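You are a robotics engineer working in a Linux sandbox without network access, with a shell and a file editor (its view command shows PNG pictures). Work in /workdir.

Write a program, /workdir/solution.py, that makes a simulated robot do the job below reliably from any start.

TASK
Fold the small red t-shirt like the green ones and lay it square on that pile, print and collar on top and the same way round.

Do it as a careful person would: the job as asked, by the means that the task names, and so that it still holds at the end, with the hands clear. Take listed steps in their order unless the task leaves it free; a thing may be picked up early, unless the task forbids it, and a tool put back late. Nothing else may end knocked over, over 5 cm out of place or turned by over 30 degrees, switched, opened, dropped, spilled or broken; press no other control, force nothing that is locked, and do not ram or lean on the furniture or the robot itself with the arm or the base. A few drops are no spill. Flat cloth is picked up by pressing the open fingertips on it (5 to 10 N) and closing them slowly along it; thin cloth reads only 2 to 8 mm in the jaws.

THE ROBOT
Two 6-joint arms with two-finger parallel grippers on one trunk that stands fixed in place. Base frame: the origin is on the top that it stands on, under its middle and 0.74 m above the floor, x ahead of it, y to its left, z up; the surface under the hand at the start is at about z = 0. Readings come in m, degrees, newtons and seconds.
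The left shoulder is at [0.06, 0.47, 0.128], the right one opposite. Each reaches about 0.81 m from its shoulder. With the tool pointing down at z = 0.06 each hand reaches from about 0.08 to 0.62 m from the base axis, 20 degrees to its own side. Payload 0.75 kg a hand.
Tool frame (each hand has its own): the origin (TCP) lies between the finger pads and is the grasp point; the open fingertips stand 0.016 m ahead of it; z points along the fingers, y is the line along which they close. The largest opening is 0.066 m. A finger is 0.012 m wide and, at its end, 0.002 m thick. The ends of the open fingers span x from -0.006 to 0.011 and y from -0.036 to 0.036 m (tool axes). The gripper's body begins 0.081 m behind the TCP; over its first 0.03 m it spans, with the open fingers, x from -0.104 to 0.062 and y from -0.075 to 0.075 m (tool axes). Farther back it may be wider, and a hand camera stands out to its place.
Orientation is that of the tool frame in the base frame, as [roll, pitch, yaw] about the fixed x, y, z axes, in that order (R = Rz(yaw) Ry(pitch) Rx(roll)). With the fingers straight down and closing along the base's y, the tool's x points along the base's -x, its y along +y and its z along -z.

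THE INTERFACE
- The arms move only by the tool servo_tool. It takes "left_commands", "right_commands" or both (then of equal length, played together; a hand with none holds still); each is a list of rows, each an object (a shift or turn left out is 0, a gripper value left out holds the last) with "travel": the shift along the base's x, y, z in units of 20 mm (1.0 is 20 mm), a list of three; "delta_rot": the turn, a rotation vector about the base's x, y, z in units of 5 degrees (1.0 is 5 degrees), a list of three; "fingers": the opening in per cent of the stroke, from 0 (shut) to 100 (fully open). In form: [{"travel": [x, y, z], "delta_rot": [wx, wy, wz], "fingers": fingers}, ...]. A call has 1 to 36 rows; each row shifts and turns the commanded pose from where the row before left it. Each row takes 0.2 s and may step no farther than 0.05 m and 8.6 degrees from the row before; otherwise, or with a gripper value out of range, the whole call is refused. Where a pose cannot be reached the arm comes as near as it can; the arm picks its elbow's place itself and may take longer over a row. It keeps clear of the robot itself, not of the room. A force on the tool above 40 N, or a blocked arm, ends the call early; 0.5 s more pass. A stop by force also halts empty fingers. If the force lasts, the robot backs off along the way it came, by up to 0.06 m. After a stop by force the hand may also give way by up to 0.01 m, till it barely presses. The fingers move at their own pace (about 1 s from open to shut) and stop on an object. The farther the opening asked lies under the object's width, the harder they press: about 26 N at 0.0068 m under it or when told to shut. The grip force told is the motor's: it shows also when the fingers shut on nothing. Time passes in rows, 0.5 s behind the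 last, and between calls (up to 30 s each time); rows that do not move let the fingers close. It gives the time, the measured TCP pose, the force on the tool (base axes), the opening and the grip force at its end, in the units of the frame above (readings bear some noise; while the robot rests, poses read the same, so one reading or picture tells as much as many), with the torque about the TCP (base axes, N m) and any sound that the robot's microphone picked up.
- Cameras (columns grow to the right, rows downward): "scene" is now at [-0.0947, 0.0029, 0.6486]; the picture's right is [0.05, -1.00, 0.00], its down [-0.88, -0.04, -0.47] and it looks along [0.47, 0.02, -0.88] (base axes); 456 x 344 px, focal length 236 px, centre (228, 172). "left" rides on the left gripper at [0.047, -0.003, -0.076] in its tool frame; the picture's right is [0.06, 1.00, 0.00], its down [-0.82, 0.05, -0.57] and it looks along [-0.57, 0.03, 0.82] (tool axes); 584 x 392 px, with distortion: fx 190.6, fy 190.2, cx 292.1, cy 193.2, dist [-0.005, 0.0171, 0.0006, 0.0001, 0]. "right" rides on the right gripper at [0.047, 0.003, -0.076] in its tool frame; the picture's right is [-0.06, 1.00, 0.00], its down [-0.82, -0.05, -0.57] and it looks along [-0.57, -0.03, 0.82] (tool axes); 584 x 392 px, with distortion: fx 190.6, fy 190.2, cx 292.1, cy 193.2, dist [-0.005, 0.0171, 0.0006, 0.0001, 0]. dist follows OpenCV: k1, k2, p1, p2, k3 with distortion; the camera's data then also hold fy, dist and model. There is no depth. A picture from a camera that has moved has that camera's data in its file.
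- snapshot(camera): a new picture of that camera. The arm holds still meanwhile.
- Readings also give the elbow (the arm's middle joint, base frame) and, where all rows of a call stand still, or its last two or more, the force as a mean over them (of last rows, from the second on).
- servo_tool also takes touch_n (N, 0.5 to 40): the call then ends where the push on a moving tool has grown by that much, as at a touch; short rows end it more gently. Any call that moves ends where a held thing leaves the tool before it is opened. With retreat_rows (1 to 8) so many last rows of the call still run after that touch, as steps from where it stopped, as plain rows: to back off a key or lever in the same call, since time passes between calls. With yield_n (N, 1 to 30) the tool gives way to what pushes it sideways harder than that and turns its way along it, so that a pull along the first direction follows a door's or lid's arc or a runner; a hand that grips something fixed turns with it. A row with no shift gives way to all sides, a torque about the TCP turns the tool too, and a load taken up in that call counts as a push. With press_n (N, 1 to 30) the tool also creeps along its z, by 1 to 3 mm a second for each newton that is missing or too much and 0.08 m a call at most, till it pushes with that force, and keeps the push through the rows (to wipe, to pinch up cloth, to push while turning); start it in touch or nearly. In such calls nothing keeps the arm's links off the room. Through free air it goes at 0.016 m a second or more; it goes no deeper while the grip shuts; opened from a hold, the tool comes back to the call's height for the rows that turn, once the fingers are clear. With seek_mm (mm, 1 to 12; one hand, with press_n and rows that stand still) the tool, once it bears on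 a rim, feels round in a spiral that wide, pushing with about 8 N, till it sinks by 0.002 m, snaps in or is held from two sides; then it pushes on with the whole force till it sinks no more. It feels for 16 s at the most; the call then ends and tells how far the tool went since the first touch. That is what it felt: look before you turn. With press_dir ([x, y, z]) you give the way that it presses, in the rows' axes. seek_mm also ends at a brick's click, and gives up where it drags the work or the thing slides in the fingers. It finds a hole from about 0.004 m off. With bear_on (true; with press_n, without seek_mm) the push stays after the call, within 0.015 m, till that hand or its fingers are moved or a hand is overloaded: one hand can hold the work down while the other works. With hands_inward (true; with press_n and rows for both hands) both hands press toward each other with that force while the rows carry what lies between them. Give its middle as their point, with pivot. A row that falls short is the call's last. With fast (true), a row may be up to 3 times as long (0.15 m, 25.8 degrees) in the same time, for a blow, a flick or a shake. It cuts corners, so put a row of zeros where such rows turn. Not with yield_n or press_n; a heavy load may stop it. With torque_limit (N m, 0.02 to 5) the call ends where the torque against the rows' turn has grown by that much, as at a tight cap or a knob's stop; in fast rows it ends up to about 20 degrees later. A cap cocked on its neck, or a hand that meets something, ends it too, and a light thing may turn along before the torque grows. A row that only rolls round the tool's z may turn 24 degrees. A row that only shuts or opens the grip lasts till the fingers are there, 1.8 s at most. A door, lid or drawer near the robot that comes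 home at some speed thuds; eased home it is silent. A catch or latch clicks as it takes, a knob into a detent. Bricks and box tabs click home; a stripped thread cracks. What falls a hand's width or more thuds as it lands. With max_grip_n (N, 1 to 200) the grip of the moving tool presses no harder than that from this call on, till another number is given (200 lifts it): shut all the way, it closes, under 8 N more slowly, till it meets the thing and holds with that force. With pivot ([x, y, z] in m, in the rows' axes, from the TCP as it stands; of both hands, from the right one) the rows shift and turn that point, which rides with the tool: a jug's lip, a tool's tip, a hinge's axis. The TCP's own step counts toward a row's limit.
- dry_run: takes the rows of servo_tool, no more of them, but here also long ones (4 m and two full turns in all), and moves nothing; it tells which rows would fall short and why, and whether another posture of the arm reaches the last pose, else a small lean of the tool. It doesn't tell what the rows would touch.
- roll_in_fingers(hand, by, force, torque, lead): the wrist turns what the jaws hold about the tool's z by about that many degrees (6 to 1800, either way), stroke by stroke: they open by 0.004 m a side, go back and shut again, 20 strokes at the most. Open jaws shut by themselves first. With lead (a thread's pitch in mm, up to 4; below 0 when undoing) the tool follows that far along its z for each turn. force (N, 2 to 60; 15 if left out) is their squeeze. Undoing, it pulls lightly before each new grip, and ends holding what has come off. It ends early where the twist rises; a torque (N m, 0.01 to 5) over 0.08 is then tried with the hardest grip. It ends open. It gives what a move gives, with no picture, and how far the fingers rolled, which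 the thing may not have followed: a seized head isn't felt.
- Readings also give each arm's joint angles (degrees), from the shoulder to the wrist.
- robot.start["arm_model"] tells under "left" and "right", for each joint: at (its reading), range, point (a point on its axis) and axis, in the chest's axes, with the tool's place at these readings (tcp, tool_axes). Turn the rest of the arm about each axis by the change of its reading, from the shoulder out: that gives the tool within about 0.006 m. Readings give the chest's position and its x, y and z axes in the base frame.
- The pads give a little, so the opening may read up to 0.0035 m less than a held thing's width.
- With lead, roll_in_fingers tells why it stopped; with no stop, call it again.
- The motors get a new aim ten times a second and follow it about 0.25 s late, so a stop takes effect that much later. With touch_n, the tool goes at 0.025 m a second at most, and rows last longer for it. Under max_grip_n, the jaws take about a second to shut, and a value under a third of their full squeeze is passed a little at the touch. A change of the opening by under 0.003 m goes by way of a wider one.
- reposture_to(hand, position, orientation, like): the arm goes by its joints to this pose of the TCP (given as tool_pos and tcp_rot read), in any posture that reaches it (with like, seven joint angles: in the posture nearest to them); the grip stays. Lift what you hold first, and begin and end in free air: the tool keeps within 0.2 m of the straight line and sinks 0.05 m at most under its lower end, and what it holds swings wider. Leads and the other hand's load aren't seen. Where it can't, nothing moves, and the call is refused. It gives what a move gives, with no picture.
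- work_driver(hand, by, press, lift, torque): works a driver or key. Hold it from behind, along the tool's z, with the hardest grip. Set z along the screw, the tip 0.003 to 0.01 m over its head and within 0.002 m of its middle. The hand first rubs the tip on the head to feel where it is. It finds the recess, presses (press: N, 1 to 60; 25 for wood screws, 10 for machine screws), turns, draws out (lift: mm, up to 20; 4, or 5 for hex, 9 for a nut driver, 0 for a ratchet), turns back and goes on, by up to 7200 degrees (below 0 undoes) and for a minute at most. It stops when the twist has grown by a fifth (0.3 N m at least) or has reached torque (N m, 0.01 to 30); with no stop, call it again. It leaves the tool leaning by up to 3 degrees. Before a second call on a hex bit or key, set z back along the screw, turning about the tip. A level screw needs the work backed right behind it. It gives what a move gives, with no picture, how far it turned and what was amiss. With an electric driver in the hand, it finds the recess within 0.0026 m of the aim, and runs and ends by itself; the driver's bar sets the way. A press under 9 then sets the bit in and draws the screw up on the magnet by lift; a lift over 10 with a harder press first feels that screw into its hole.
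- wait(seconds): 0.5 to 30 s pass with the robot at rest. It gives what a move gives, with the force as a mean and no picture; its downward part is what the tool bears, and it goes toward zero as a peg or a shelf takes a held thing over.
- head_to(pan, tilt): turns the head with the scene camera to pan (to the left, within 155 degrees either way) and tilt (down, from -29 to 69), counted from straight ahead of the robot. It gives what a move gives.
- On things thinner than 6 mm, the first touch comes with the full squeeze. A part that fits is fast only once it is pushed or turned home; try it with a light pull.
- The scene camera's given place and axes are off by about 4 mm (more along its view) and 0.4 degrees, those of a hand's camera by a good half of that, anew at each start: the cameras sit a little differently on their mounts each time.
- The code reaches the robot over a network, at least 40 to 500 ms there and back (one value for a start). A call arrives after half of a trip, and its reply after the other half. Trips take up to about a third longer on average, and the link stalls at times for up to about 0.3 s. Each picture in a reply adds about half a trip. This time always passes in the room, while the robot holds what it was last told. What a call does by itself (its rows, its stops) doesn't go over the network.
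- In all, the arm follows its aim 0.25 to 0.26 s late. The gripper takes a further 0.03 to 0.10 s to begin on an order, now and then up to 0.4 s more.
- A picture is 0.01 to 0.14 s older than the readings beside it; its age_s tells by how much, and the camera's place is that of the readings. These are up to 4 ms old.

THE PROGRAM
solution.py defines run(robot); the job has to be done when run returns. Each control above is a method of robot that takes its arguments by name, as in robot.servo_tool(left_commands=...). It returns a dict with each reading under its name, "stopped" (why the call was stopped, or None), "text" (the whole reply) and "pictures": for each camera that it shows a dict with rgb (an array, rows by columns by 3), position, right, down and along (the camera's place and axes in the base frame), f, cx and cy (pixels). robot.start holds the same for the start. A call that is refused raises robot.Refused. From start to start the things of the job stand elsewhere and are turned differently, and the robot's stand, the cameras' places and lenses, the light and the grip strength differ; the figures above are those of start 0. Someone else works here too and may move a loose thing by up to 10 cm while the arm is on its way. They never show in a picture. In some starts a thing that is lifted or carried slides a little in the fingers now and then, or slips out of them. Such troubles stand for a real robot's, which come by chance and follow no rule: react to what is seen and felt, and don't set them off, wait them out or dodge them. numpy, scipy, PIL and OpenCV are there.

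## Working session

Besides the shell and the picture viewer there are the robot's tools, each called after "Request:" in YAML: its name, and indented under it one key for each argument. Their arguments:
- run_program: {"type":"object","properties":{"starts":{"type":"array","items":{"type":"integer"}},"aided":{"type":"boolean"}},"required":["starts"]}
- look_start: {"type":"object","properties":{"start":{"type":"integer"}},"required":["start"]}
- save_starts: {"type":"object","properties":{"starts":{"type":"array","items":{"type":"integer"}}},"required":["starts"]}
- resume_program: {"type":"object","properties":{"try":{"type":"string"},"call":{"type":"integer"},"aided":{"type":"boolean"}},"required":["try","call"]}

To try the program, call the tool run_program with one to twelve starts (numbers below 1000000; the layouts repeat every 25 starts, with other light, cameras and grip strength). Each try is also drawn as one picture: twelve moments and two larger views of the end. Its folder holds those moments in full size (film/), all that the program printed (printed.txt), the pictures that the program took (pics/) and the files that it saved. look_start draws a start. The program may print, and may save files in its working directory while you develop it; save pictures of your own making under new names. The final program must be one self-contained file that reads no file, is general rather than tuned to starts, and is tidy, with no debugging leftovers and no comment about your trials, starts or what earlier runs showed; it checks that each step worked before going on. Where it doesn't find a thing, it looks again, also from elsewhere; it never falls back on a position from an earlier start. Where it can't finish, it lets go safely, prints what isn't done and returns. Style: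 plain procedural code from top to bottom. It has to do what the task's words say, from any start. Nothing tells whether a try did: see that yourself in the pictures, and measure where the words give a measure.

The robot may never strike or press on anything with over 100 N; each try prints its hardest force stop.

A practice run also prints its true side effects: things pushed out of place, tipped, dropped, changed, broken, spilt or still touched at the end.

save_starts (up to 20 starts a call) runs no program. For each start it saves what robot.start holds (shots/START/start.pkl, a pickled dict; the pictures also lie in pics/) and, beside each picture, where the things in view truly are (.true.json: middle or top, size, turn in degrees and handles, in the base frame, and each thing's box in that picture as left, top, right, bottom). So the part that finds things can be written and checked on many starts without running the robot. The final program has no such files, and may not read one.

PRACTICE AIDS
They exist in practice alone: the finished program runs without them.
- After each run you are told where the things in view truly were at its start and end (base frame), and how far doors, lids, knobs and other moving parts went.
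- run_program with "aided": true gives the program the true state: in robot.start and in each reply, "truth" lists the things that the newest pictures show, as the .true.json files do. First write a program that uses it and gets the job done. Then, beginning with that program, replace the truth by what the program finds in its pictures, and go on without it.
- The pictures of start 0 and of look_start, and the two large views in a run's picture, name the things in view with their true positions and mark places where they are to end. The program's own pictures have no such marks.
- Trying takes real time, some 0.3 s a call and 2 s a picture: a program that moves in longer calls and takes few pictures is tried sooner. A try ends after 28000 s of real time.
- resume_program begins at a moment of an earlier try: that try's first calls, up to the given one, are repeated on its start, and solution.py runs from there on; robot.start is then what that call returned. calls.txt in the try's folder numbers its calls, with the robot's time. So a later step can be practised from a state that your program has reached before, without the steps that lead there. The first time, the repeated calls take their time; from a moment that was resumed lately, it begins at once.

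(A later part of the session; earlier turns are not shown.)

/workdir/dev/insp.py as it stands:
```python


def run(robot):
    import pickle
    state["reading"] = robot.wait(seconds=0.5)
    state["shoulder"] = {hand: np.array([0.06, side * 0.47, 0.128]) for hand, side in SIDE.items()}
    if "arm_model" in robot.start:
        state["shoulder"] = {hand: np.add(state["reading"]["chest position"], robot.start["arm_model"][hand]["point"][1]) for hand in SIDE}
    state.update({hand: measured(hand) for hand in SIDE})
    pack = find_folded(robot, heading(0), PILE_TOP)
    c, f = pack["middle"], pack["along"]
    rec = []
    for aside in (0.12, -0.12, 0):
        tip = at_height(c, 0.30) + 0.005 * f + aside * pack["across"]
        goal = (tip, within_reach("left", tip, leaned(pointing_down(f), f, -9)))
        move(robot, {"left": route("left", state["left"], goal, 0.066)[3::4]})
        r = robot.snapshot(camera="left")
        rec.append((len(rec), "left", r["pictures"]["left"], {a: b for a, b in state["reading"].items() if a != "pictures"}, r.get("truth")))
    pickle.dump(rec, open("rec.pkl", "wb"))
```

```bash
cd /workdir && sed -n 480,960p solution.py
```

```text
    other = cleaned((woodiness(picture) < 0) & (red == 0), 2)
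    other[[0, -1]] = other[:, [0, -1]] = 1
    rim = (red & widened(1 - red, 3)) > widened(other, 7)
    slope = np.stack(np.gradient(score), axis=-1)[rim]
    refined = np.argwhere(rim) - np.clip(slope * (score[rim] / ((slope ** 2).sum(axis=1) + 1e-6))[:, None], -1, 1)
    return rays_of(picture, refined[::1 + len(refined) // 400, ::-1]) if len(refined) >= 30 else None


def outline_error(robot, hand, patch, spot):
    """How far the hand truly is from its reading: match the shirt's outline in its camera to the scene's."""
    picture = take_picture(robot, hand)
    rays = rim_rays(picture)
    if rays is None:
        return None
    tip = measured(hand)[0]

    def rim(error):
        spin = Rotation.from_rotvec(error[3:])
        eye = tip + error[:3] + spin.apply(picture["position"] - tip)
        points = on_plane(eye, spin.apply(rays), patch["height"])
        return points, 0.002 + 0.05 * ((points - eye) @ picture["along"]) ** 2

    def misfit(error):
        points, blur = rim(error)
        terms = distance_to(patch, points) / blur
        return np.concatenate([terms / (1 + terms ** 2) ** 0.3, error[:3] / 0.004, error[3:] / 0.02])

    error = least_squares(misfit, np.zeros(6), x_scale=[0.005] * 3 + [0.03] * 3, max_nfev=30).x
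    points, blur = rim(error)
    misses = np.abs(distance_to(patch, points))
    if np.mean(misses < 2 * blur) < 0.55 or np.linalg.norm(error[:3]) > 0.045:
        return None
    near = points[(np.linalg.norm(points - spot, axis=1) < 0.05) & (misses < 0.015)]
    local = least_squares(lambda shift: np.append(distance_to(patch, near + at_height(shift, 0)), shift), [0.0, 0.0],
                          x_scale=0.005, max_nfev=10).x
    return at_height(error[:2] + local, 0), Rotation.from_rotvec(error[3:])


def corner_error(robot, hand, patch, spot):
    """How far the hand truly is from its reading, judged by where its camera sees a corner of the folded shirt."""
    picture = take_picture(robot, hand)
    red = cleaned(redness(picture) > 0, 5)
    if not red.any():
        return None
    seen = on_plane(picture["position"], rays_of(picture, np.argwhere(red)[:, ::-1]), patch["height"])
    out = unit(at_height(spot - patch["middle"], 0))
    corners = []
    for points in (patch["outline"], seen):
        points = points[np.linalg.norm((points - spot)[:, :2], axis=1) < 0.08]
        if len(points) < 10:
            return None
        reach = points @ out
        flanks = points[reach > reach.max() - 0.016] @ np.cross(UP, out)
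        corners.append(reach.max() * out + (flanks.min() + flanks.max()) / 2 * np.cross(UP, out))
    if np.linalg.norm(corners[0] - corners[1]) > 0.045:
        return None
    return corners[0] - corners[1], Rotation.identity()


def track(picture, patch, pivot, out, guess):
    """How the part of the shirt that stays on the table, inside the pivot, has slid since `patch` was seen."""
    rays = rim_rays(picture)
    if rays is None:
        return guess
    seen = on_plane(picture["position"], rays, patch["height"])
    seen = seen[(seen - shifted(pivot, pivot, guess)) @ yawed(guess[2]).apply(out) < -0.02]

    def misfit(shift, scale):
        terms = distance_to(patch, pivot + yawed(-shift[2]).apply(seen - pivot - at_height(shift, 0))) / scale
        return np.concatenate([terms / (1 + terms ** 2) ** 0.4, (shift - guess) / [0.02, 0.02, 0.05]])

    shift = guess
    for scale in (0.02, 0.006, 0.002):
        shift = least_squares(misfit, shift, args=(scale,), x_scale=[0.01, 0.01, 0.05], max_nfev=20).x
    return shift


def follow_shirt(robot, shirt, out):
    """Look again, and bring the shirt's axes up to date from the side that lies opposite `out`."""
    patch = find_shirt(robot, 0.003)
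    guess = sum(((patch["outline"] @ axis).min() - (shirt["outline"] @ axis).min()) * axis
                for axis in (out, shirt["along"]))
    pivot = shirt["hem"] + shirt["length"] / 2 * shirt["along"] + 0.07 * out
    shift = track(state["scene"], shirt, pivot, out, guess)
    return {**shirt, **patch, "hem": shifted(shirt["hem"], pivot, shift),
            "along": yawed(shift[2]).apply(shirt["along"]), "across": yawed(shift[2]).apply(shirt["across"])}


# ---------------------------------------------------------------- handling the cloth

def slide(robot, spots, pivot, shift, width=0.008, force=6):
    """Slide and turn the shirt with fingertips pressed on it at the given spots. Gives the turn that was made."""
    count = 2 + int((np.linalg.norm(shift[:2]) + 0.22 * abs(shift[2])) / 0.025)
    between = np.mean(list(spots.values()), axis=0)
    paths = {}
    for hand, spot in spots.items():
        facing = bearing(outward_of(hand, pivot + at_height(shift, 0) / 2)) - shift[2] / 2
        paths[hand] = []
        for t in np.linspace(0, 1, count + 1):
            point = shifted(spot + 0.025 * min(1, 3 * t) * (spot - between), pivot, t * shift)
            turn = pointing_down(heading(facing + t * shift[2]))
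            paths[hand].append((point, within_reach(hand, point + 0.02 * outward_of(hand, point), turn)))
    above = {hand: (path[0][0] + 0.035 * UP, path[0][1]) for hand, path in paths.items()}
    if not travel(robot, above, dict.fromkeys(spots, width)) or shirt_has_moved(robot):
        return yawed(0)
    press(robot, {hand: path[0] for hand, path in paths.items()}, force)
    for hand, path in paths.items():
        paths[hand] = [(at_height(point, state[hand][0][2]), turn, None) for point, turn in path[1:]]
    move(robot, paths, press_n=force - 1, press_dir=[0, 0, -1])
    move(robot, {hand: [(state[hand][0] + 0.06 * UP, state[hand][1], None)] for hand in spots}, step=0.025)
    return yawed(np.mean([(state[hand][1] * above[hand][1].inv()).as_rotvec()[2] for hand in spots]))


def grip_at(edge, out, toward):
    """A place on the shirt's edge, the way out of the cloth there, and the way along it that the hand faces."""
    return edge, out, np.cross(UP, out) * np.sign(np.cross(UP, out) @ toward)


def close_on_cloth(robot, grips, widths, leans):
    """Shut the pressed fingers slowly, easing their lean so that the inner one stays down on the cloth."""
    turns = {hand: state[hand][1] for hand in grips}
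    closed = 0
    for _ in range(3):
        paths = {hand: [] for hand in grips}
        for hand, (_, out, _) in grips.items():
            sink = widths[hand] / 2 * np.radians(leans[0] - 2)
            for t in steps(8)[int(8 * closed):]:
                tip = state[hand][0] - sink * ((1 - closed) ** 2 - (1 - t) ** 2) * UP
                turn = leaned(turns[hand], out, (leans[0] - leans[1]) * min(1, 1.6 * t))
                paths[hand].append((tip, turn, (1 - t) * widths[hand]))
        if move(robot, paths, rest=2):
            return
        closed = np.clip(min(1 - opening(hand) / widths[hand] for hand in grips), 0, 0.9)
        bear_down(robot, grips, PINCH_FORCE)


def pinch(robot, patch, grips, depth, leans, splay=0, locate=outline_error, hover=0.07):
    """Pinch up the shirt's edge at each hand's place, with one finger `depth` inside it and the other outside.

    `leans` is the fingers' lean toward the cloth before and after they close; `splay` leans two wrists apart.
    Gives how far each hand truly is from its reading, or None if a hand got no hold.
    """
    goals, above, widths, errors = {}, {}, {}, {}
    for hand, (edge, out, facing) in grips.items():
        rim = [(edge_along(patch, edge - 0.06 * out + aside * facing, out) - edge) @ out
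               for aside in (-0.007, 0, 0.006)]
        widths[hand] = min(0.06, 2 * (np.ptp(rim) + depth + 0.007))
        tip = edge + (max(rim) + 0.007 - widths[hand] / 2) * out
        turn = within_reach(hand, tip, leaned(leaned(pointing_down(facing), -facing, splay), -out, leans[0]), facing)
        goals[hand] = (tip, turn)
        above[hand] = (tip - hover * turn.apply(UP) + 0.002 * splay * facing, turn)
    if not travel(robot, above, widths) or shirt_has_moved(robot):
        return None
    for hand, (tip, turn) in goals.items():
        found = locate(robot, hand, patch, grips[hand][0])
        if found is None:
            return None
        errors[hand], twist = found
        goals[hand] = (tip - errors[hand], within_reach(hand, tip - errors[hand], twist.inv() * turn, grips[hand][2]))
    press(robot, goals, PINCH_FORCE)
    close_on_cloth(robot, grips, widths, leans)
    if all(opening(hand) >= CLOTH for hand in grips):
        return {hand: at_height(errors[hand], 0.001 - measured(hand)[0][2]) for hand in grips}
    move(robot, {hand: [(state[hand][0] + rise * UP, state[hand][1], part * widths[hand])
                        for rise, part in ((0.004, 0.3), (0.008, 0.7), (0.02, 1), (0.05, 1))] for hand in grips})
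    return None


def fold_over(robot, patch, grips, errors, crease, out, arc, drift):
    """Carry the pinched edge in an arc over the crease and set it down. Tells if the hands kept their hold.

    If one loses it on the way, the edge is laid down on the side of the crease that is nearer.
    """
    shift = track(take_picture(robot, "scene"), patch, crease, out, 0.005 * out)
    crease, out = shifted(crease, crease, shift), yawed(shift[2]).apply(out)
    paths = {}
    for hand, error in errors.items():
        tip, turn = measured(hand)[0] + error, state[hand][1]
        radius = (tip - crease) @ out
        foot = at_height(tip - radius * out, 0) - error
        facing = grip_at(tip, out, grips[hand][2])[2]
        swivel = arc["swivel"] * angle_between(grips[hand][1], out)
        tip_in = arc["tip_in"] + max(0, np.degrees(np.arcsin((yawed(swivel) * turn).apply(UP) @ facing)) - 4)
        paths[hand] = []
        for t in steps(14):
            point = foot + radius * np.cos(t * np.pi) * out + min(1, 1.5 * t) * drift.get(hand, 0)
            point[2] += np.hypot(arc["end_height"] * min(1, 2 * t), arc["rise"] * radius * np.sin(t * np.pi))
            pose = leaned(leaned(yawed(t * swivel) * turn, facing, -t * tip_in), out, t * arc["trail"])
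            paths[hand].append((point, within_reach(hand, point, pose), None))
    if move(robot, paths):
        return True
    done = min(np.argmin([np.linalg.norm(goal[0] - state[hand][0]) for goal in path]) for hand, path in paths.items())
    move(robot, {hand: path[done:] if done > 8 else path[done::-1] for hand, path in paths.items()})
    return False


def draw_in(robot, shirt, hand, crease, out):
    """Look how far the fold stands out beyond a point of the crease, and draw the held edge on till it is in line."""
    for allowed in (0, 0.007):
        picture = take_picture(robot, "scene")
        rays = rim_rays(picture)
        beyond = 0 if allowed else 0.5 * RESERVE
        if rays is not None:
            shift = track(picture, shirt, crease, out, 0.005 * out)
            seen = on_plane(picture["position"], rays, 0.008) - shifted(crease, crease, shift)
            fold = seen[(np.abs(seen @ out - 0.02) < 0.05) & (np.abs(seen @ shirt["along"]) < 0.08)]
            if len(fold) >= 5:
                beyond = np.percentile(fold @ out, 95)
        if beyond > allowed:
            tip = state[hand][0] - min(2 * beyond, 0.06) * out
            move(robot, {hand: [(tip, within_reach(hand, tip, state[hand][1]), None)]}, step=0.012)


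# ---------------------------------------------------------------- folding

def sideways_shift(shirt):
    """The slide that lays the spread shirt across the table where there is room, and the side its collar goes to."""
    room = room_around(state["scene"])
    choices = []
    for side in (1, -1):
        for offset in np.arange(0.0, 0.125, 0.01):
            shift = at_height(np.array([0.34, side * offset, 0]) - shirt["middle"],
                              angle_between(shirt["along"], heading(side * 1.62)))
            gap = min(distance_to(room, shifted(shirt["outline"], shirt["middle"], part)).min()
                      for part in (0.4 * shift, 0.7 * shift, shift, shift - [0.075, 0, 0]))
            cost = -10 * min(gap, 0.03) + 0.3 * np.linalg.norm(shift[:2]) + 0.05 * abs(shift[2]) + abs(offset - 0.05)
            choices.append((cost, shift, side))
    return min(choices, key=lambda choice: choice[0])[1:]


def lay_sideways(robot):
    """Turn the spread shirt so that one hand has its collar end and the other its hem."""
    for _ in range(7):
        shirt = spread_shirt(find_shirt(robot, 0.002))
        shift, side = sideways_shift(shirt)
        if np.all(np.abs(shift) < (0.025, 0.04, 0.14)):
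            return shirt
        up, out = shirt["length"] * shirt["along"], side * 0.245 * shirt["span"] * shirt["across"]
        spots = {HAND[side]: shirt["hem"] + 0.79 * up + out, HAND[-side]: shirt["hem"] + 0.1 * up - out}
        slide(robot, spots, shirt["middle"], shift)
    raise RuntimeError("the shirt does not slide into place")


def fold_side(robot, shirt, side, width, place):
    """Fold one side in to leave a strip of the given width, with one hand at the cuff and the other at the hem."""
    arc = {"rise": 0.7, "end_height": 0.019, "trail": 38, "tip_in": 0, "swivel": 1}
    collar_side = 1 if shirt["along"][1] > 0 else -1
    cuff_hand, hem_hand = HAND[collar_side], HAND[-collar_side]
    retries = list(RETRY_LEANS)
    for _ in range(9):
        hem, along, out = shirt["hem"], shirt["along"], side * shirt["across"]
        middle = hem + shirt["length"] / 2 * along
        sleeve = shirt["outline"][(shirt["outline"] - middle) @ along > 0] - hem
        chest = hem + (np.mean(sleeve[sleeve @ out > (sleeve @ out).max() - 0.006] @ along) - 0.005) * along
        edges = {cuff_hand: edge_along(shirt, chest, out), hem_hand: edge_along(shirt, hem + 0.025 * along, out)}
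        other_side = np.mean([(hem - edge_along(shirt, middle + end * along, -out)) @ out for end in (-0.18, -0.09)])
        crease = width - other_side + 0.003 if other_side < 0.7 * width else width / 2 + 0.007
        grips = {hand: grip_at(edge, out, outward_of(hand, edge + 0.15 * out))
                 for hand, edge in edges.items() if (edge - hem) @ out > crease + 0.028}
        if not grips:
            return shirt
        if np.linalg.norm((place - middle) * [1, 0.5, 0]) > 0.03:
            spots = {HAND[end * collar_side]: middle + (0.36 * end * shirt["length"] - 0.015) * along
                     for end in (1, -1)}
            slide(robot, spots, middle, place - middle)
            shirt = follow_shirt(robot, shirt, -out)
        elif retries:
            errors = pinch(robot, shirt, grips, 0.012, np.add((7, 2.5), retries.pop(0)))
            if errors:
                drift = {cuff_hand: 2 * (width / 2 + RESERVE - crease) * out + 0.01 * UP}
                held = fold_over(robot, shirt, grips, errors, middle + crease * out, out, arc, drift)
                if held and cuff_hand in grips:
                    draw_in(robot, shirt, cuff_hand, chest + (width / 2 + 0.002) * out, out)
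                let_go(robot, grips)
            shirt = follow_shirt(robot, shirt, out)
    raise RuntimeError("a side of the shirt does not stay folded in")


def shoulder_grips(strip):
    """Where the hands take the shoulders of the strip, whose collar points at the robot."""
    left = -strip["across"]
    grips = {}
    for hand, side in SIDE.items():
        reach = strip["outline"] @ (0.5 * strip["along"] + 0.87 * side * left)
        corner = strip["outline"][reach > reach.max() - 0.003].mean(axis=0)
        out = yawed(-side * 0.38).apply(strip["along"])
        grips[hand] = grip_at(edge_along(strip, corner - 0.013 * side * left - 0.05 * out, out), out, side * left)
    return grips


def landing_offset(strip, grips):
    """How far to the right the shoulders must go on their way over to land on the hem, if the strip is askew."""
    reach = strip["outline"] @ strip["along"]
    hem = strip["outline"][reach < reach.min() + 0.05] @ strip["across"]
    between = np.mean([edge for edge, _, _ in grips.values()], axis=0) @ strip["across"]
    return np.clip((hem.min() + hem.max()) / 2 - between + 0.07 * strip["along"][1], -0.02, 0.02)


def fold_end(robot, along, length):
    """Turn the strip's collar toward the robot and fold it over onto the hem. Gives the way that it then points."""
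    arc = {"rise": 0.57, "end_height": 0.026, "trail": 20, "tip_in": 10, "swivel": 1.6}
    retries = list(RETRY_LEANS)
    for _ in range(10):
        strip = rectangle(find_shirt(robot, 0.005), along)
        middle, along = strip["middle"], strip["along"]
        if strip["length"] < 1.3 * length:
            return -along
        shift = at_height(np.array([0.365, 0, 0]) - middle, angle_between(along, heading(np.pi)))
        if np.any(np.abs(shift) > (0.025, 0.035, 0.14)):
            collar_side = 1 if along[1] > 0 else -1
            spots = {HAND[end * collar_side]: middle + end * (strip["length"] / 2 - 0.04) * along for end in (1, -1)}
            along = slide(robot, spots, middle, shift).apply(along)
        elif retries:
            grips = shoulder_grips(strip)
            splay = max(0, 280 * (0.14 - (grips["right"][0] - grips["left"][0]) @ strip["across"]))
            errors = pinch(robot, strip, grips, 0.014, np.add((8, 3), retries.pop(0)), splay)
            if errors:
                aside = landing_offset(strip, grips) * strip["across"]
                drift = {"left": aside - 0.002 * along, "right": aside + 0.002 * along + 0.017 * strip["across"]}
                crease = middle - (max(length - strip["length"] / 2, -0.013) + 0.037) * along
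                fold_over(robot, strip, grips, errors, crease, along, arc, drift)
                slack = {hand: state[hand][0] + 0.008 * side * strip["across"] for hand, side in SIDE.items()}
                move(robot, {hand: [(tip, state[hand][1], None)] for hand, tip in slack.items()})
                let_go(robot, grips)
    raise RuntimeError("the shirt does not stay folded in half")


# ---------------------------------------------------------------- stacking

def leading_corner(pack):
    """The folded shirt's corner at the left end of its fold, and the direction from its middle to there."""
    out = unit(pack["width"] * pack["across"] - pack["length"] * pack["along"])
    return edge_along(pack, pack["middle"], out), out


def shift_onto(pack, pile):
    """The slide that would lay the folded shirt square on the pile."""
    return at_height(pile["middle"] - pack["middle"], angle_between(pack["along"], pile["along"]))


def edge_error(pack, pile):
    """About how far the folded shirt's edges lie from the pile's through its being shifted and turned."""
    shift = shift_onto(pack, pile)
    return max(abs(shift @ pile["along"]), abs(shift @ pile["across"])) + 0.08 * abs(shift[2])


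def tow(robot, pack, pile):
    """Pinch a corner of the folded shirt and draw it along its diagonal onto the pile, steering by sight."""
    corner, out = leading_corner(pack)
    grip = grip_at(corner, out, outward_of("left", corner + 0.15 * out))
    errors = pinch(robot, pack, {"left": grip}, 0.011, (15, 7), locate=corner_error, hover=0.04)
    if errors is None:
        return
    error = errors["left"] + pack["base"] * UP
    held = at_height(measured("left")[0] + error, 0)
    end = shifted(held, pack["middle"], shift_onto(pack, pile))
    ahead = yawed(TOW_BEARING).apply(pile["along"])
    aside = np.cross(UP, ahead)
    run_up = np.clip(np.linalg.norm(end - held), 0.01, 0.27)
    entry = end - run_up * ahead
    upright = yawed(angle_between(out, ahead)) * pointing_down(grip[2])

    def draw(points):
        path = []
        for point in points:
            to_go = min(1, np.linalg.norm(end - point) / 0.27)
            tip = at_height(point, PILE_TOP + 0.013 + min(0.05, 0.12 * to_go)) - error
            path.append((tip, within_reach("left", tip, leaned(upright, -ahead, 10 * (1 - to_go))), None))
        return move(robot, {"left": path}, step=0.025)

    going = not follow_pile(take_picture(robot, "scene"), pile) and draw([(held + entry) / 2, entry])
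    steer = 0
    for to_go in (0.21, 0.165, 0.12, 0.075):
        if going and run_up > to_go + 0.02:
            going = draw([end - to_go * ahead + steer * aside])
            picture, height = take_picture(robot, "scene"), PILE_TOP + 0.016 - 0.18 * to_go
            seen = footprint(picture, redness(picture), height, height)
            if seen:
                steer = np.clip(steer - 2 * (seen["middle"] - pile["middle"]) @ aside, -0.035, 0.035)
    if going and run_up > 0.06:
        going = draw([end - 0.035 * ahead + 0.2 * steer * aside])
    for part in (0.7, 1):
        seen = going and folded_shirt(take_picture(robot, "scene"), pile["along"], PILE_TOP)
        if seen:
            here, gap = at_height(state["left"][0] + error, 0), shift_onto(seen, pile)
            steer = np.clip(0.6 * gap @ aside + 0.1 * gap[2], -0.012, 0.012)
            end = here + np.clip(gap @ ahead, 0, 0.07) * ahead + steer * aside
            going = draw([here + part * (end - here)])
    if going:
        let_go(robot, ["left"], 0.035)
    else:
        set_down(robot, "left")


def staging(pile):
    """Where the folded shirt waits on the table, off the pile's far right corner, and which way it points."""
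    for swing in np.arange(0, -1, -0.02):
        middle = pile["middle"] + yawed(swing).apply(0.265 * pile["along"] - 0.22 * pile["across"])
        if middle[0] < 0.6:
            break
    return {"middle": middle, "along": yawed(swing).apply(pile["along"])}


def stack(robot, along):
    """Bring the folded shirt onto the pile and square it up. Gives the two as they were last seen."""
    pile = find_pile(robot)
    nudges = 2
    for attempt in range(1, 16):
        pack = find_folded(robot, along, PILE_TOP)
        follow_pile(state["scene"], pile)
        shift = shift_onto(pack, pile)
        if np.linalg.norm(shift[:2]) > 0.24:
            pack, pile = find_folded(robot, along, 0), find_pile(robot)
            shift = shift_onto(pack, staging(pile))
            if np.linalg.norm(shift[:2]) > 0.025 or abs(shift[2]) > 0.08 * attempt:
                turn = slide(robot, {"left": pack["middle"] + 0.006 * UP}, pack["middle"], shift, STROKE, 8)
                along = turn.apply(pack["along"])
            else:
                tow(robot, pack, pile)
                along = unit(pack["along"] + pile["along"])
        elif shift @ leading_corner(pack)[1] > 0.03:
            tow(robot, pack, pile)
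        elif edge_error(pack, pile) > 0.9 * NEAT and nudges:
            nudges -= 1
            with_slack = at_height(shift[:2] + 0.01 * unit(shift[:2]), 1.5 * shift[2])
            slide(robot, {"left": at_height(pack["middle"], pack["height"])}, pack["middle"], with_slack, STROKE, 13)
        else:
            return pack, pile
    raise RuntimeError("the folded shirt does not come onto the pile")


def flaws_of(pack, pile):
    """What the last picture shows to be amiss with the shirt on the pile."""
    printed = print_on(state["scene"], redness(state["scene"]), pack, pack["height"])
    checks = {"its edges are off the pile's": edge_error(pack, pile) > NEAT,
              "its length differs from the pile's": abs(pack["length"] - pile["length"]) > NEAT,
              "its print does not show at the fold": printed is None or (printed - pack["middle"]) @ pile["along"] > 0}
    return [flaw for flaw, found in checks.items() if found]


# ---------------------------------------------------------------- the job

def give_up(robot):
    """Put down what the hands hold and take them clear."""
    state.update({hand: measured(hand) for hand in SIDE})
    try:
        for hand in SIDE:
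            if state["reading"][hand + "_finger_force"] > 1:
                set_down(robot, hand)
        park(robot)
    except (RuntimeError, robot.Refused):
        rows = [{"fingers": 60}] + [{"travel": [0, 0, 1]}] * 5
        robot.servo_tool(left_commands=rows, right_commands=rows)


def run(robot):
    state["reading"] = robot.start
    state["shoulder"] = {hand: np.add(robot.start["chest position"], robot.start["arm_model"][hand]["point"][1])
                         for hand in SIDE}
    state.update({hand: measured(hand) for hand in SIDE})
    to_do = ["folding the sides in", "folding the shirt in half", "laying it on the pile"]
    try:
        park(robot)
        pile = find_pile(robot)

        shirt = lay_sideways(robot)
        near = -1 if shirt["across"][0] > 0 else 1
        aside = (shirt["hem"] + shirt["length"] / 2 * shirt["along"])[1]
        shirt = fold_side(robot, shirt, near, pile["width"] - SPREAD, np.array([0.34, aside, 0]))
        shirt = fold_side(robot, shirt, -near, pile["width"] - SPREAD, np.array([0.27, aside, 0]))
        to_do.pop(0)

        along = fold_end(robot, shirt["along"], pile["length"])
        to_do.pop(0)

        flaws = flaws_of(*stack(robot, along))
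        print("The shirt lies folded on the pile" + "".join(", but " + flaw for flaw in flaws) + ".")
    except Exception as trouble:
        print("Not done: {} ({}).".format(", ".join(to_do), trouble))
        give_up(robot)
```

```bash
cd /workdir && python3 - <<'E'
import cv2,numpy as np
d='runs/053_start1054/pics/'
ims=[]
for n in ['083','085','098','106','112','120']:
    i=cv2.imread(d+n+'_scene.png'); i=cv2.resize(i[50:300,100:400],None,fx=1.7,fy=1.7,interpolation=cv2.INTER_CUBIC); cv2.putText(i,n,(5,20),0,0.6,(255,0,0),2); ims.append(i)
cv2.imwrite('pics/m.png',np.vstack([np.hstack(ims[:3]),np.hstack(ims[3:])]))
E
sed -n 72,93p runs/053_start1054/calls.txt | cut -c1-200
```

```text
72 123.8 s snapshot
73 128.3 s servo_tool
74 128.5 s snapshot
75 128.8 s snapshot
76 129.2 s snapshot
77 131.2 s servo_tool
78 132.1 s servo_tool
79 133.1 s servo_tool
80 135.5 s servo_tool
81 137.0 s servo_tool
82 137.9 s servo_tool
83 138.8 s servo_tool
84 139.7 s servo_tool
85 141.5 s servo_tool
86 141.7 s snapshot
87 146.0 s servo_tool
88 146.9 s servo_tool
89 149.0 s servo_tool
90 153.4 s servo_tool
91 154.4 s reposture_to
92 155.3 s reposture_to
93 155.5 s snapshot
```

View /workdir/pics/m.png

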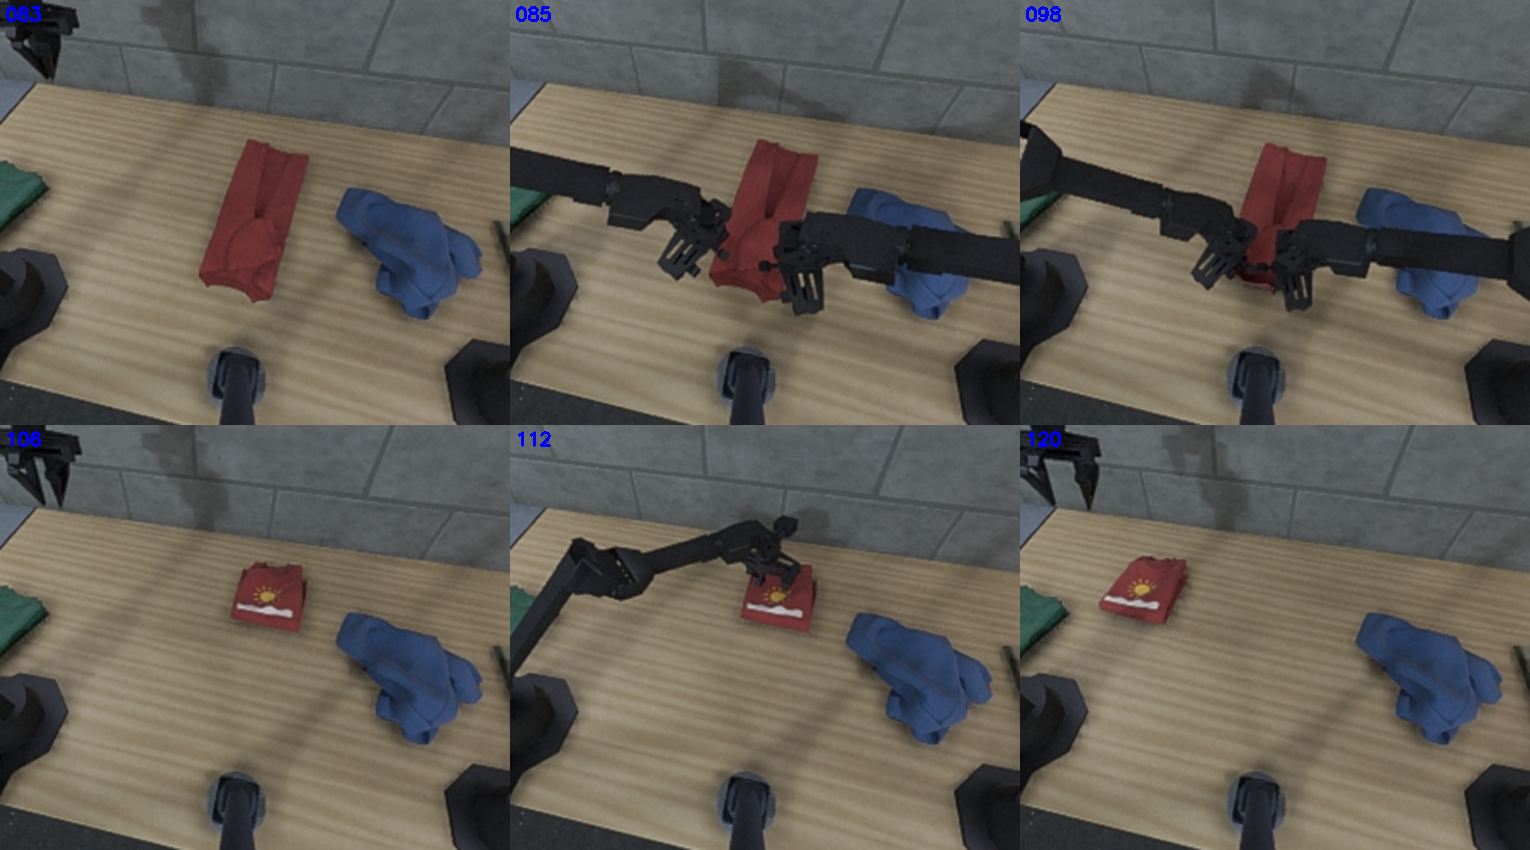

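```bash
cd /workdir && cat dev/final_053.py dev/insp.py > solution.py
```

```text
(no output)
```

Request:
resume_program:
  try: "053_start1043"
  call: 125
  aided: true

```text
start 1043: the program ran to its end; ended at 172 s after 8 calls; force stops 0; side effects: none; picture: runs/055_start1043/film.png
truly, at the start (base frame, m): small red t-shirt middle [0.44, -0.051, 0.002], its own corners (two of the hem, then the upper outer ends) [[0.253, -0.267, 0.002], [0.176, 0.058, 0.002], [0.494, 0.221, 0.003], [0.609, -0.271, 0.003]], the middle of its top edge [0.637, -0.005, 0.002], 100% lying open; folded green t-shirt middle [0.348, 0.438, 0.031], turned -93.0 degrees; folded green t-shirt middle [0.358, 0.438, 0.01], turned -96.0 degrees; blue work shorts middle [0.325, -0.528, 0.027], its own corners (two of the hem, then the upper outer ends) [[0.363, -0.485, 0.002], [0.236, -0.49, 0.001], [0.296, -0.487, 0.013], [0.325, -0.439, 0.001]], the middle of its top edge [0.184, -0.504, 0.034], 24% lying open
truly, at the end (base frame, m): small red t-shirt middle [0.343, 0.444, 0.054], its own corners (two of the hem, then the upper outer ends) [[0.432, 0.457, 0.05], [0.44, 0.414, 0.051], [0.371, 0.467, 0.054], [0.312, 0.42, 0.046]], the middle of its top edge [0.452, 0.448, 0.049], 27% lying open; folded green t-shirt middle [0.348, 0.438, 0.031], turned -93.0 degrees; folded green t-shirt middle [0.358, 0.438, 0.01], turned -96.0 degrees; blue work shorts middle [0.325, -0.528, 0.027], its own corners (two of the hem, then the upper outer ends) [[0.363, -0.485, 0.002], [0.236, -0.49, 0.001], [0.296, -0.487, 0.013], [0.325, -0.439, 0.001]], the middle of its top edge [0.184, -0.504, 0.034], 24% lying open; brown sample box right back ear middle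 [0.351, 0.679, 0.002], turned to 0.0 degrees (shut 90.0, open 0.0); brown sample box right side middle [0.253, 0.679, 0.002], turned to 0.0 degrees (shut 90.0, open 0.0); brown sample box right lid wing middle [0.448, 0.69, 0.002], turned to 0.0 degrees (shut 90.0, open 0.0); brown sample box right front ear middle [0.153, 0.679, 0.002], turned to -0.0 degrees (shut 90.0, open 0.0)
truly, parts that move: brown sample box right back ear turns from 90 (shut) to 0 (open) degrees: 0 at the start, 0 to 0 on the way, 0 at the end; brown sample box right lid wing turns from 90 (shut) to 0 (open) degrees: 0 at the start, 0 to 0 on the way, 0 at the end; brown sample box right side turns from 90 (shut) to 0 (open) degrees: 0 at the start, 0 to 0 on the way, 0 at the end; brown sample box right front ear turns from 90 (shut) to 0 (open) degrees: -0 at the start, -0 to -0 on the way, -0 at the end; brown sample box lid turns from 90 (shut) to 0 (open) degrees: 0 at the start, 0 to 0 on the way, 0 at the end; brown sample box back wall turns from 90 (shut) to 0 (open) degrees: -0 at the start, -0 to -0 on the way, -0 at the end; brown sample box lid flap turns from 90 (shut) to 0 (open) degrees: 0 at the start, 0 to 0 on the way, 0 at the end; brown sample box front wall turns from 90 (shut) to 0 (open) degrees: -0 at the start, -0 to -0 on the way, -0 at the end
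```

```bash
cd /workdir && cp dev/final_053.py solution.py && cmp solution.py dev/final_053.py && python3 -m py_compile solution.py && grep -nE "pickle|open\(|truth|imwrite" solution.py; python3 iw.py runs/055_start1043
```

```text
runs/055_start1043 box 196 x 215 fill 0.85
```

View /workdir/pics/m.png

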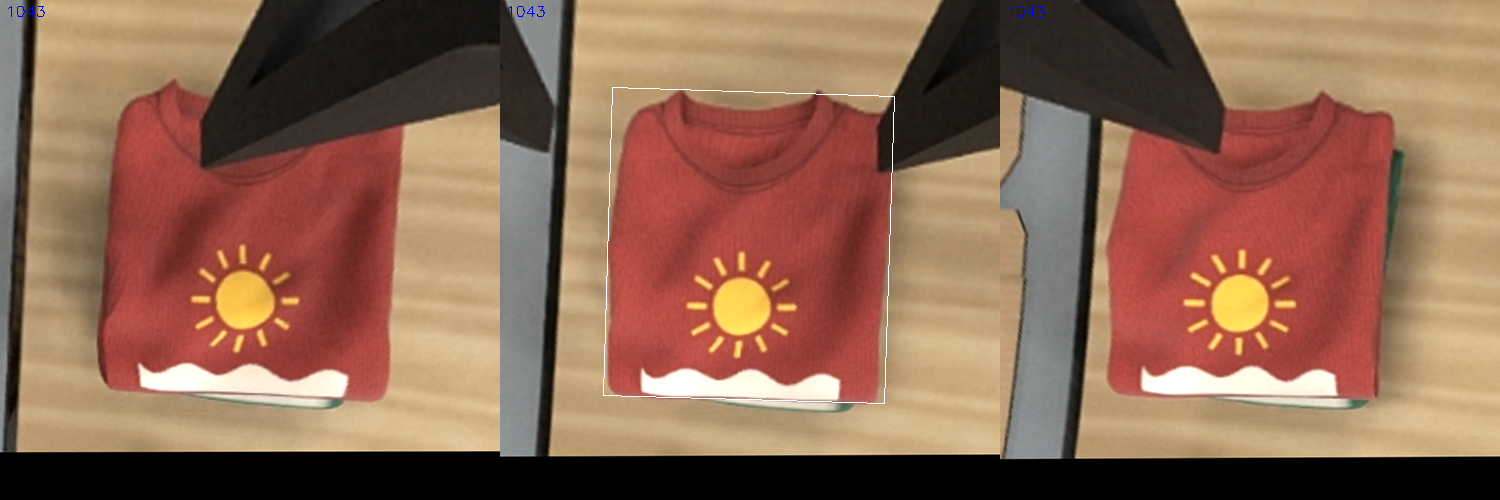

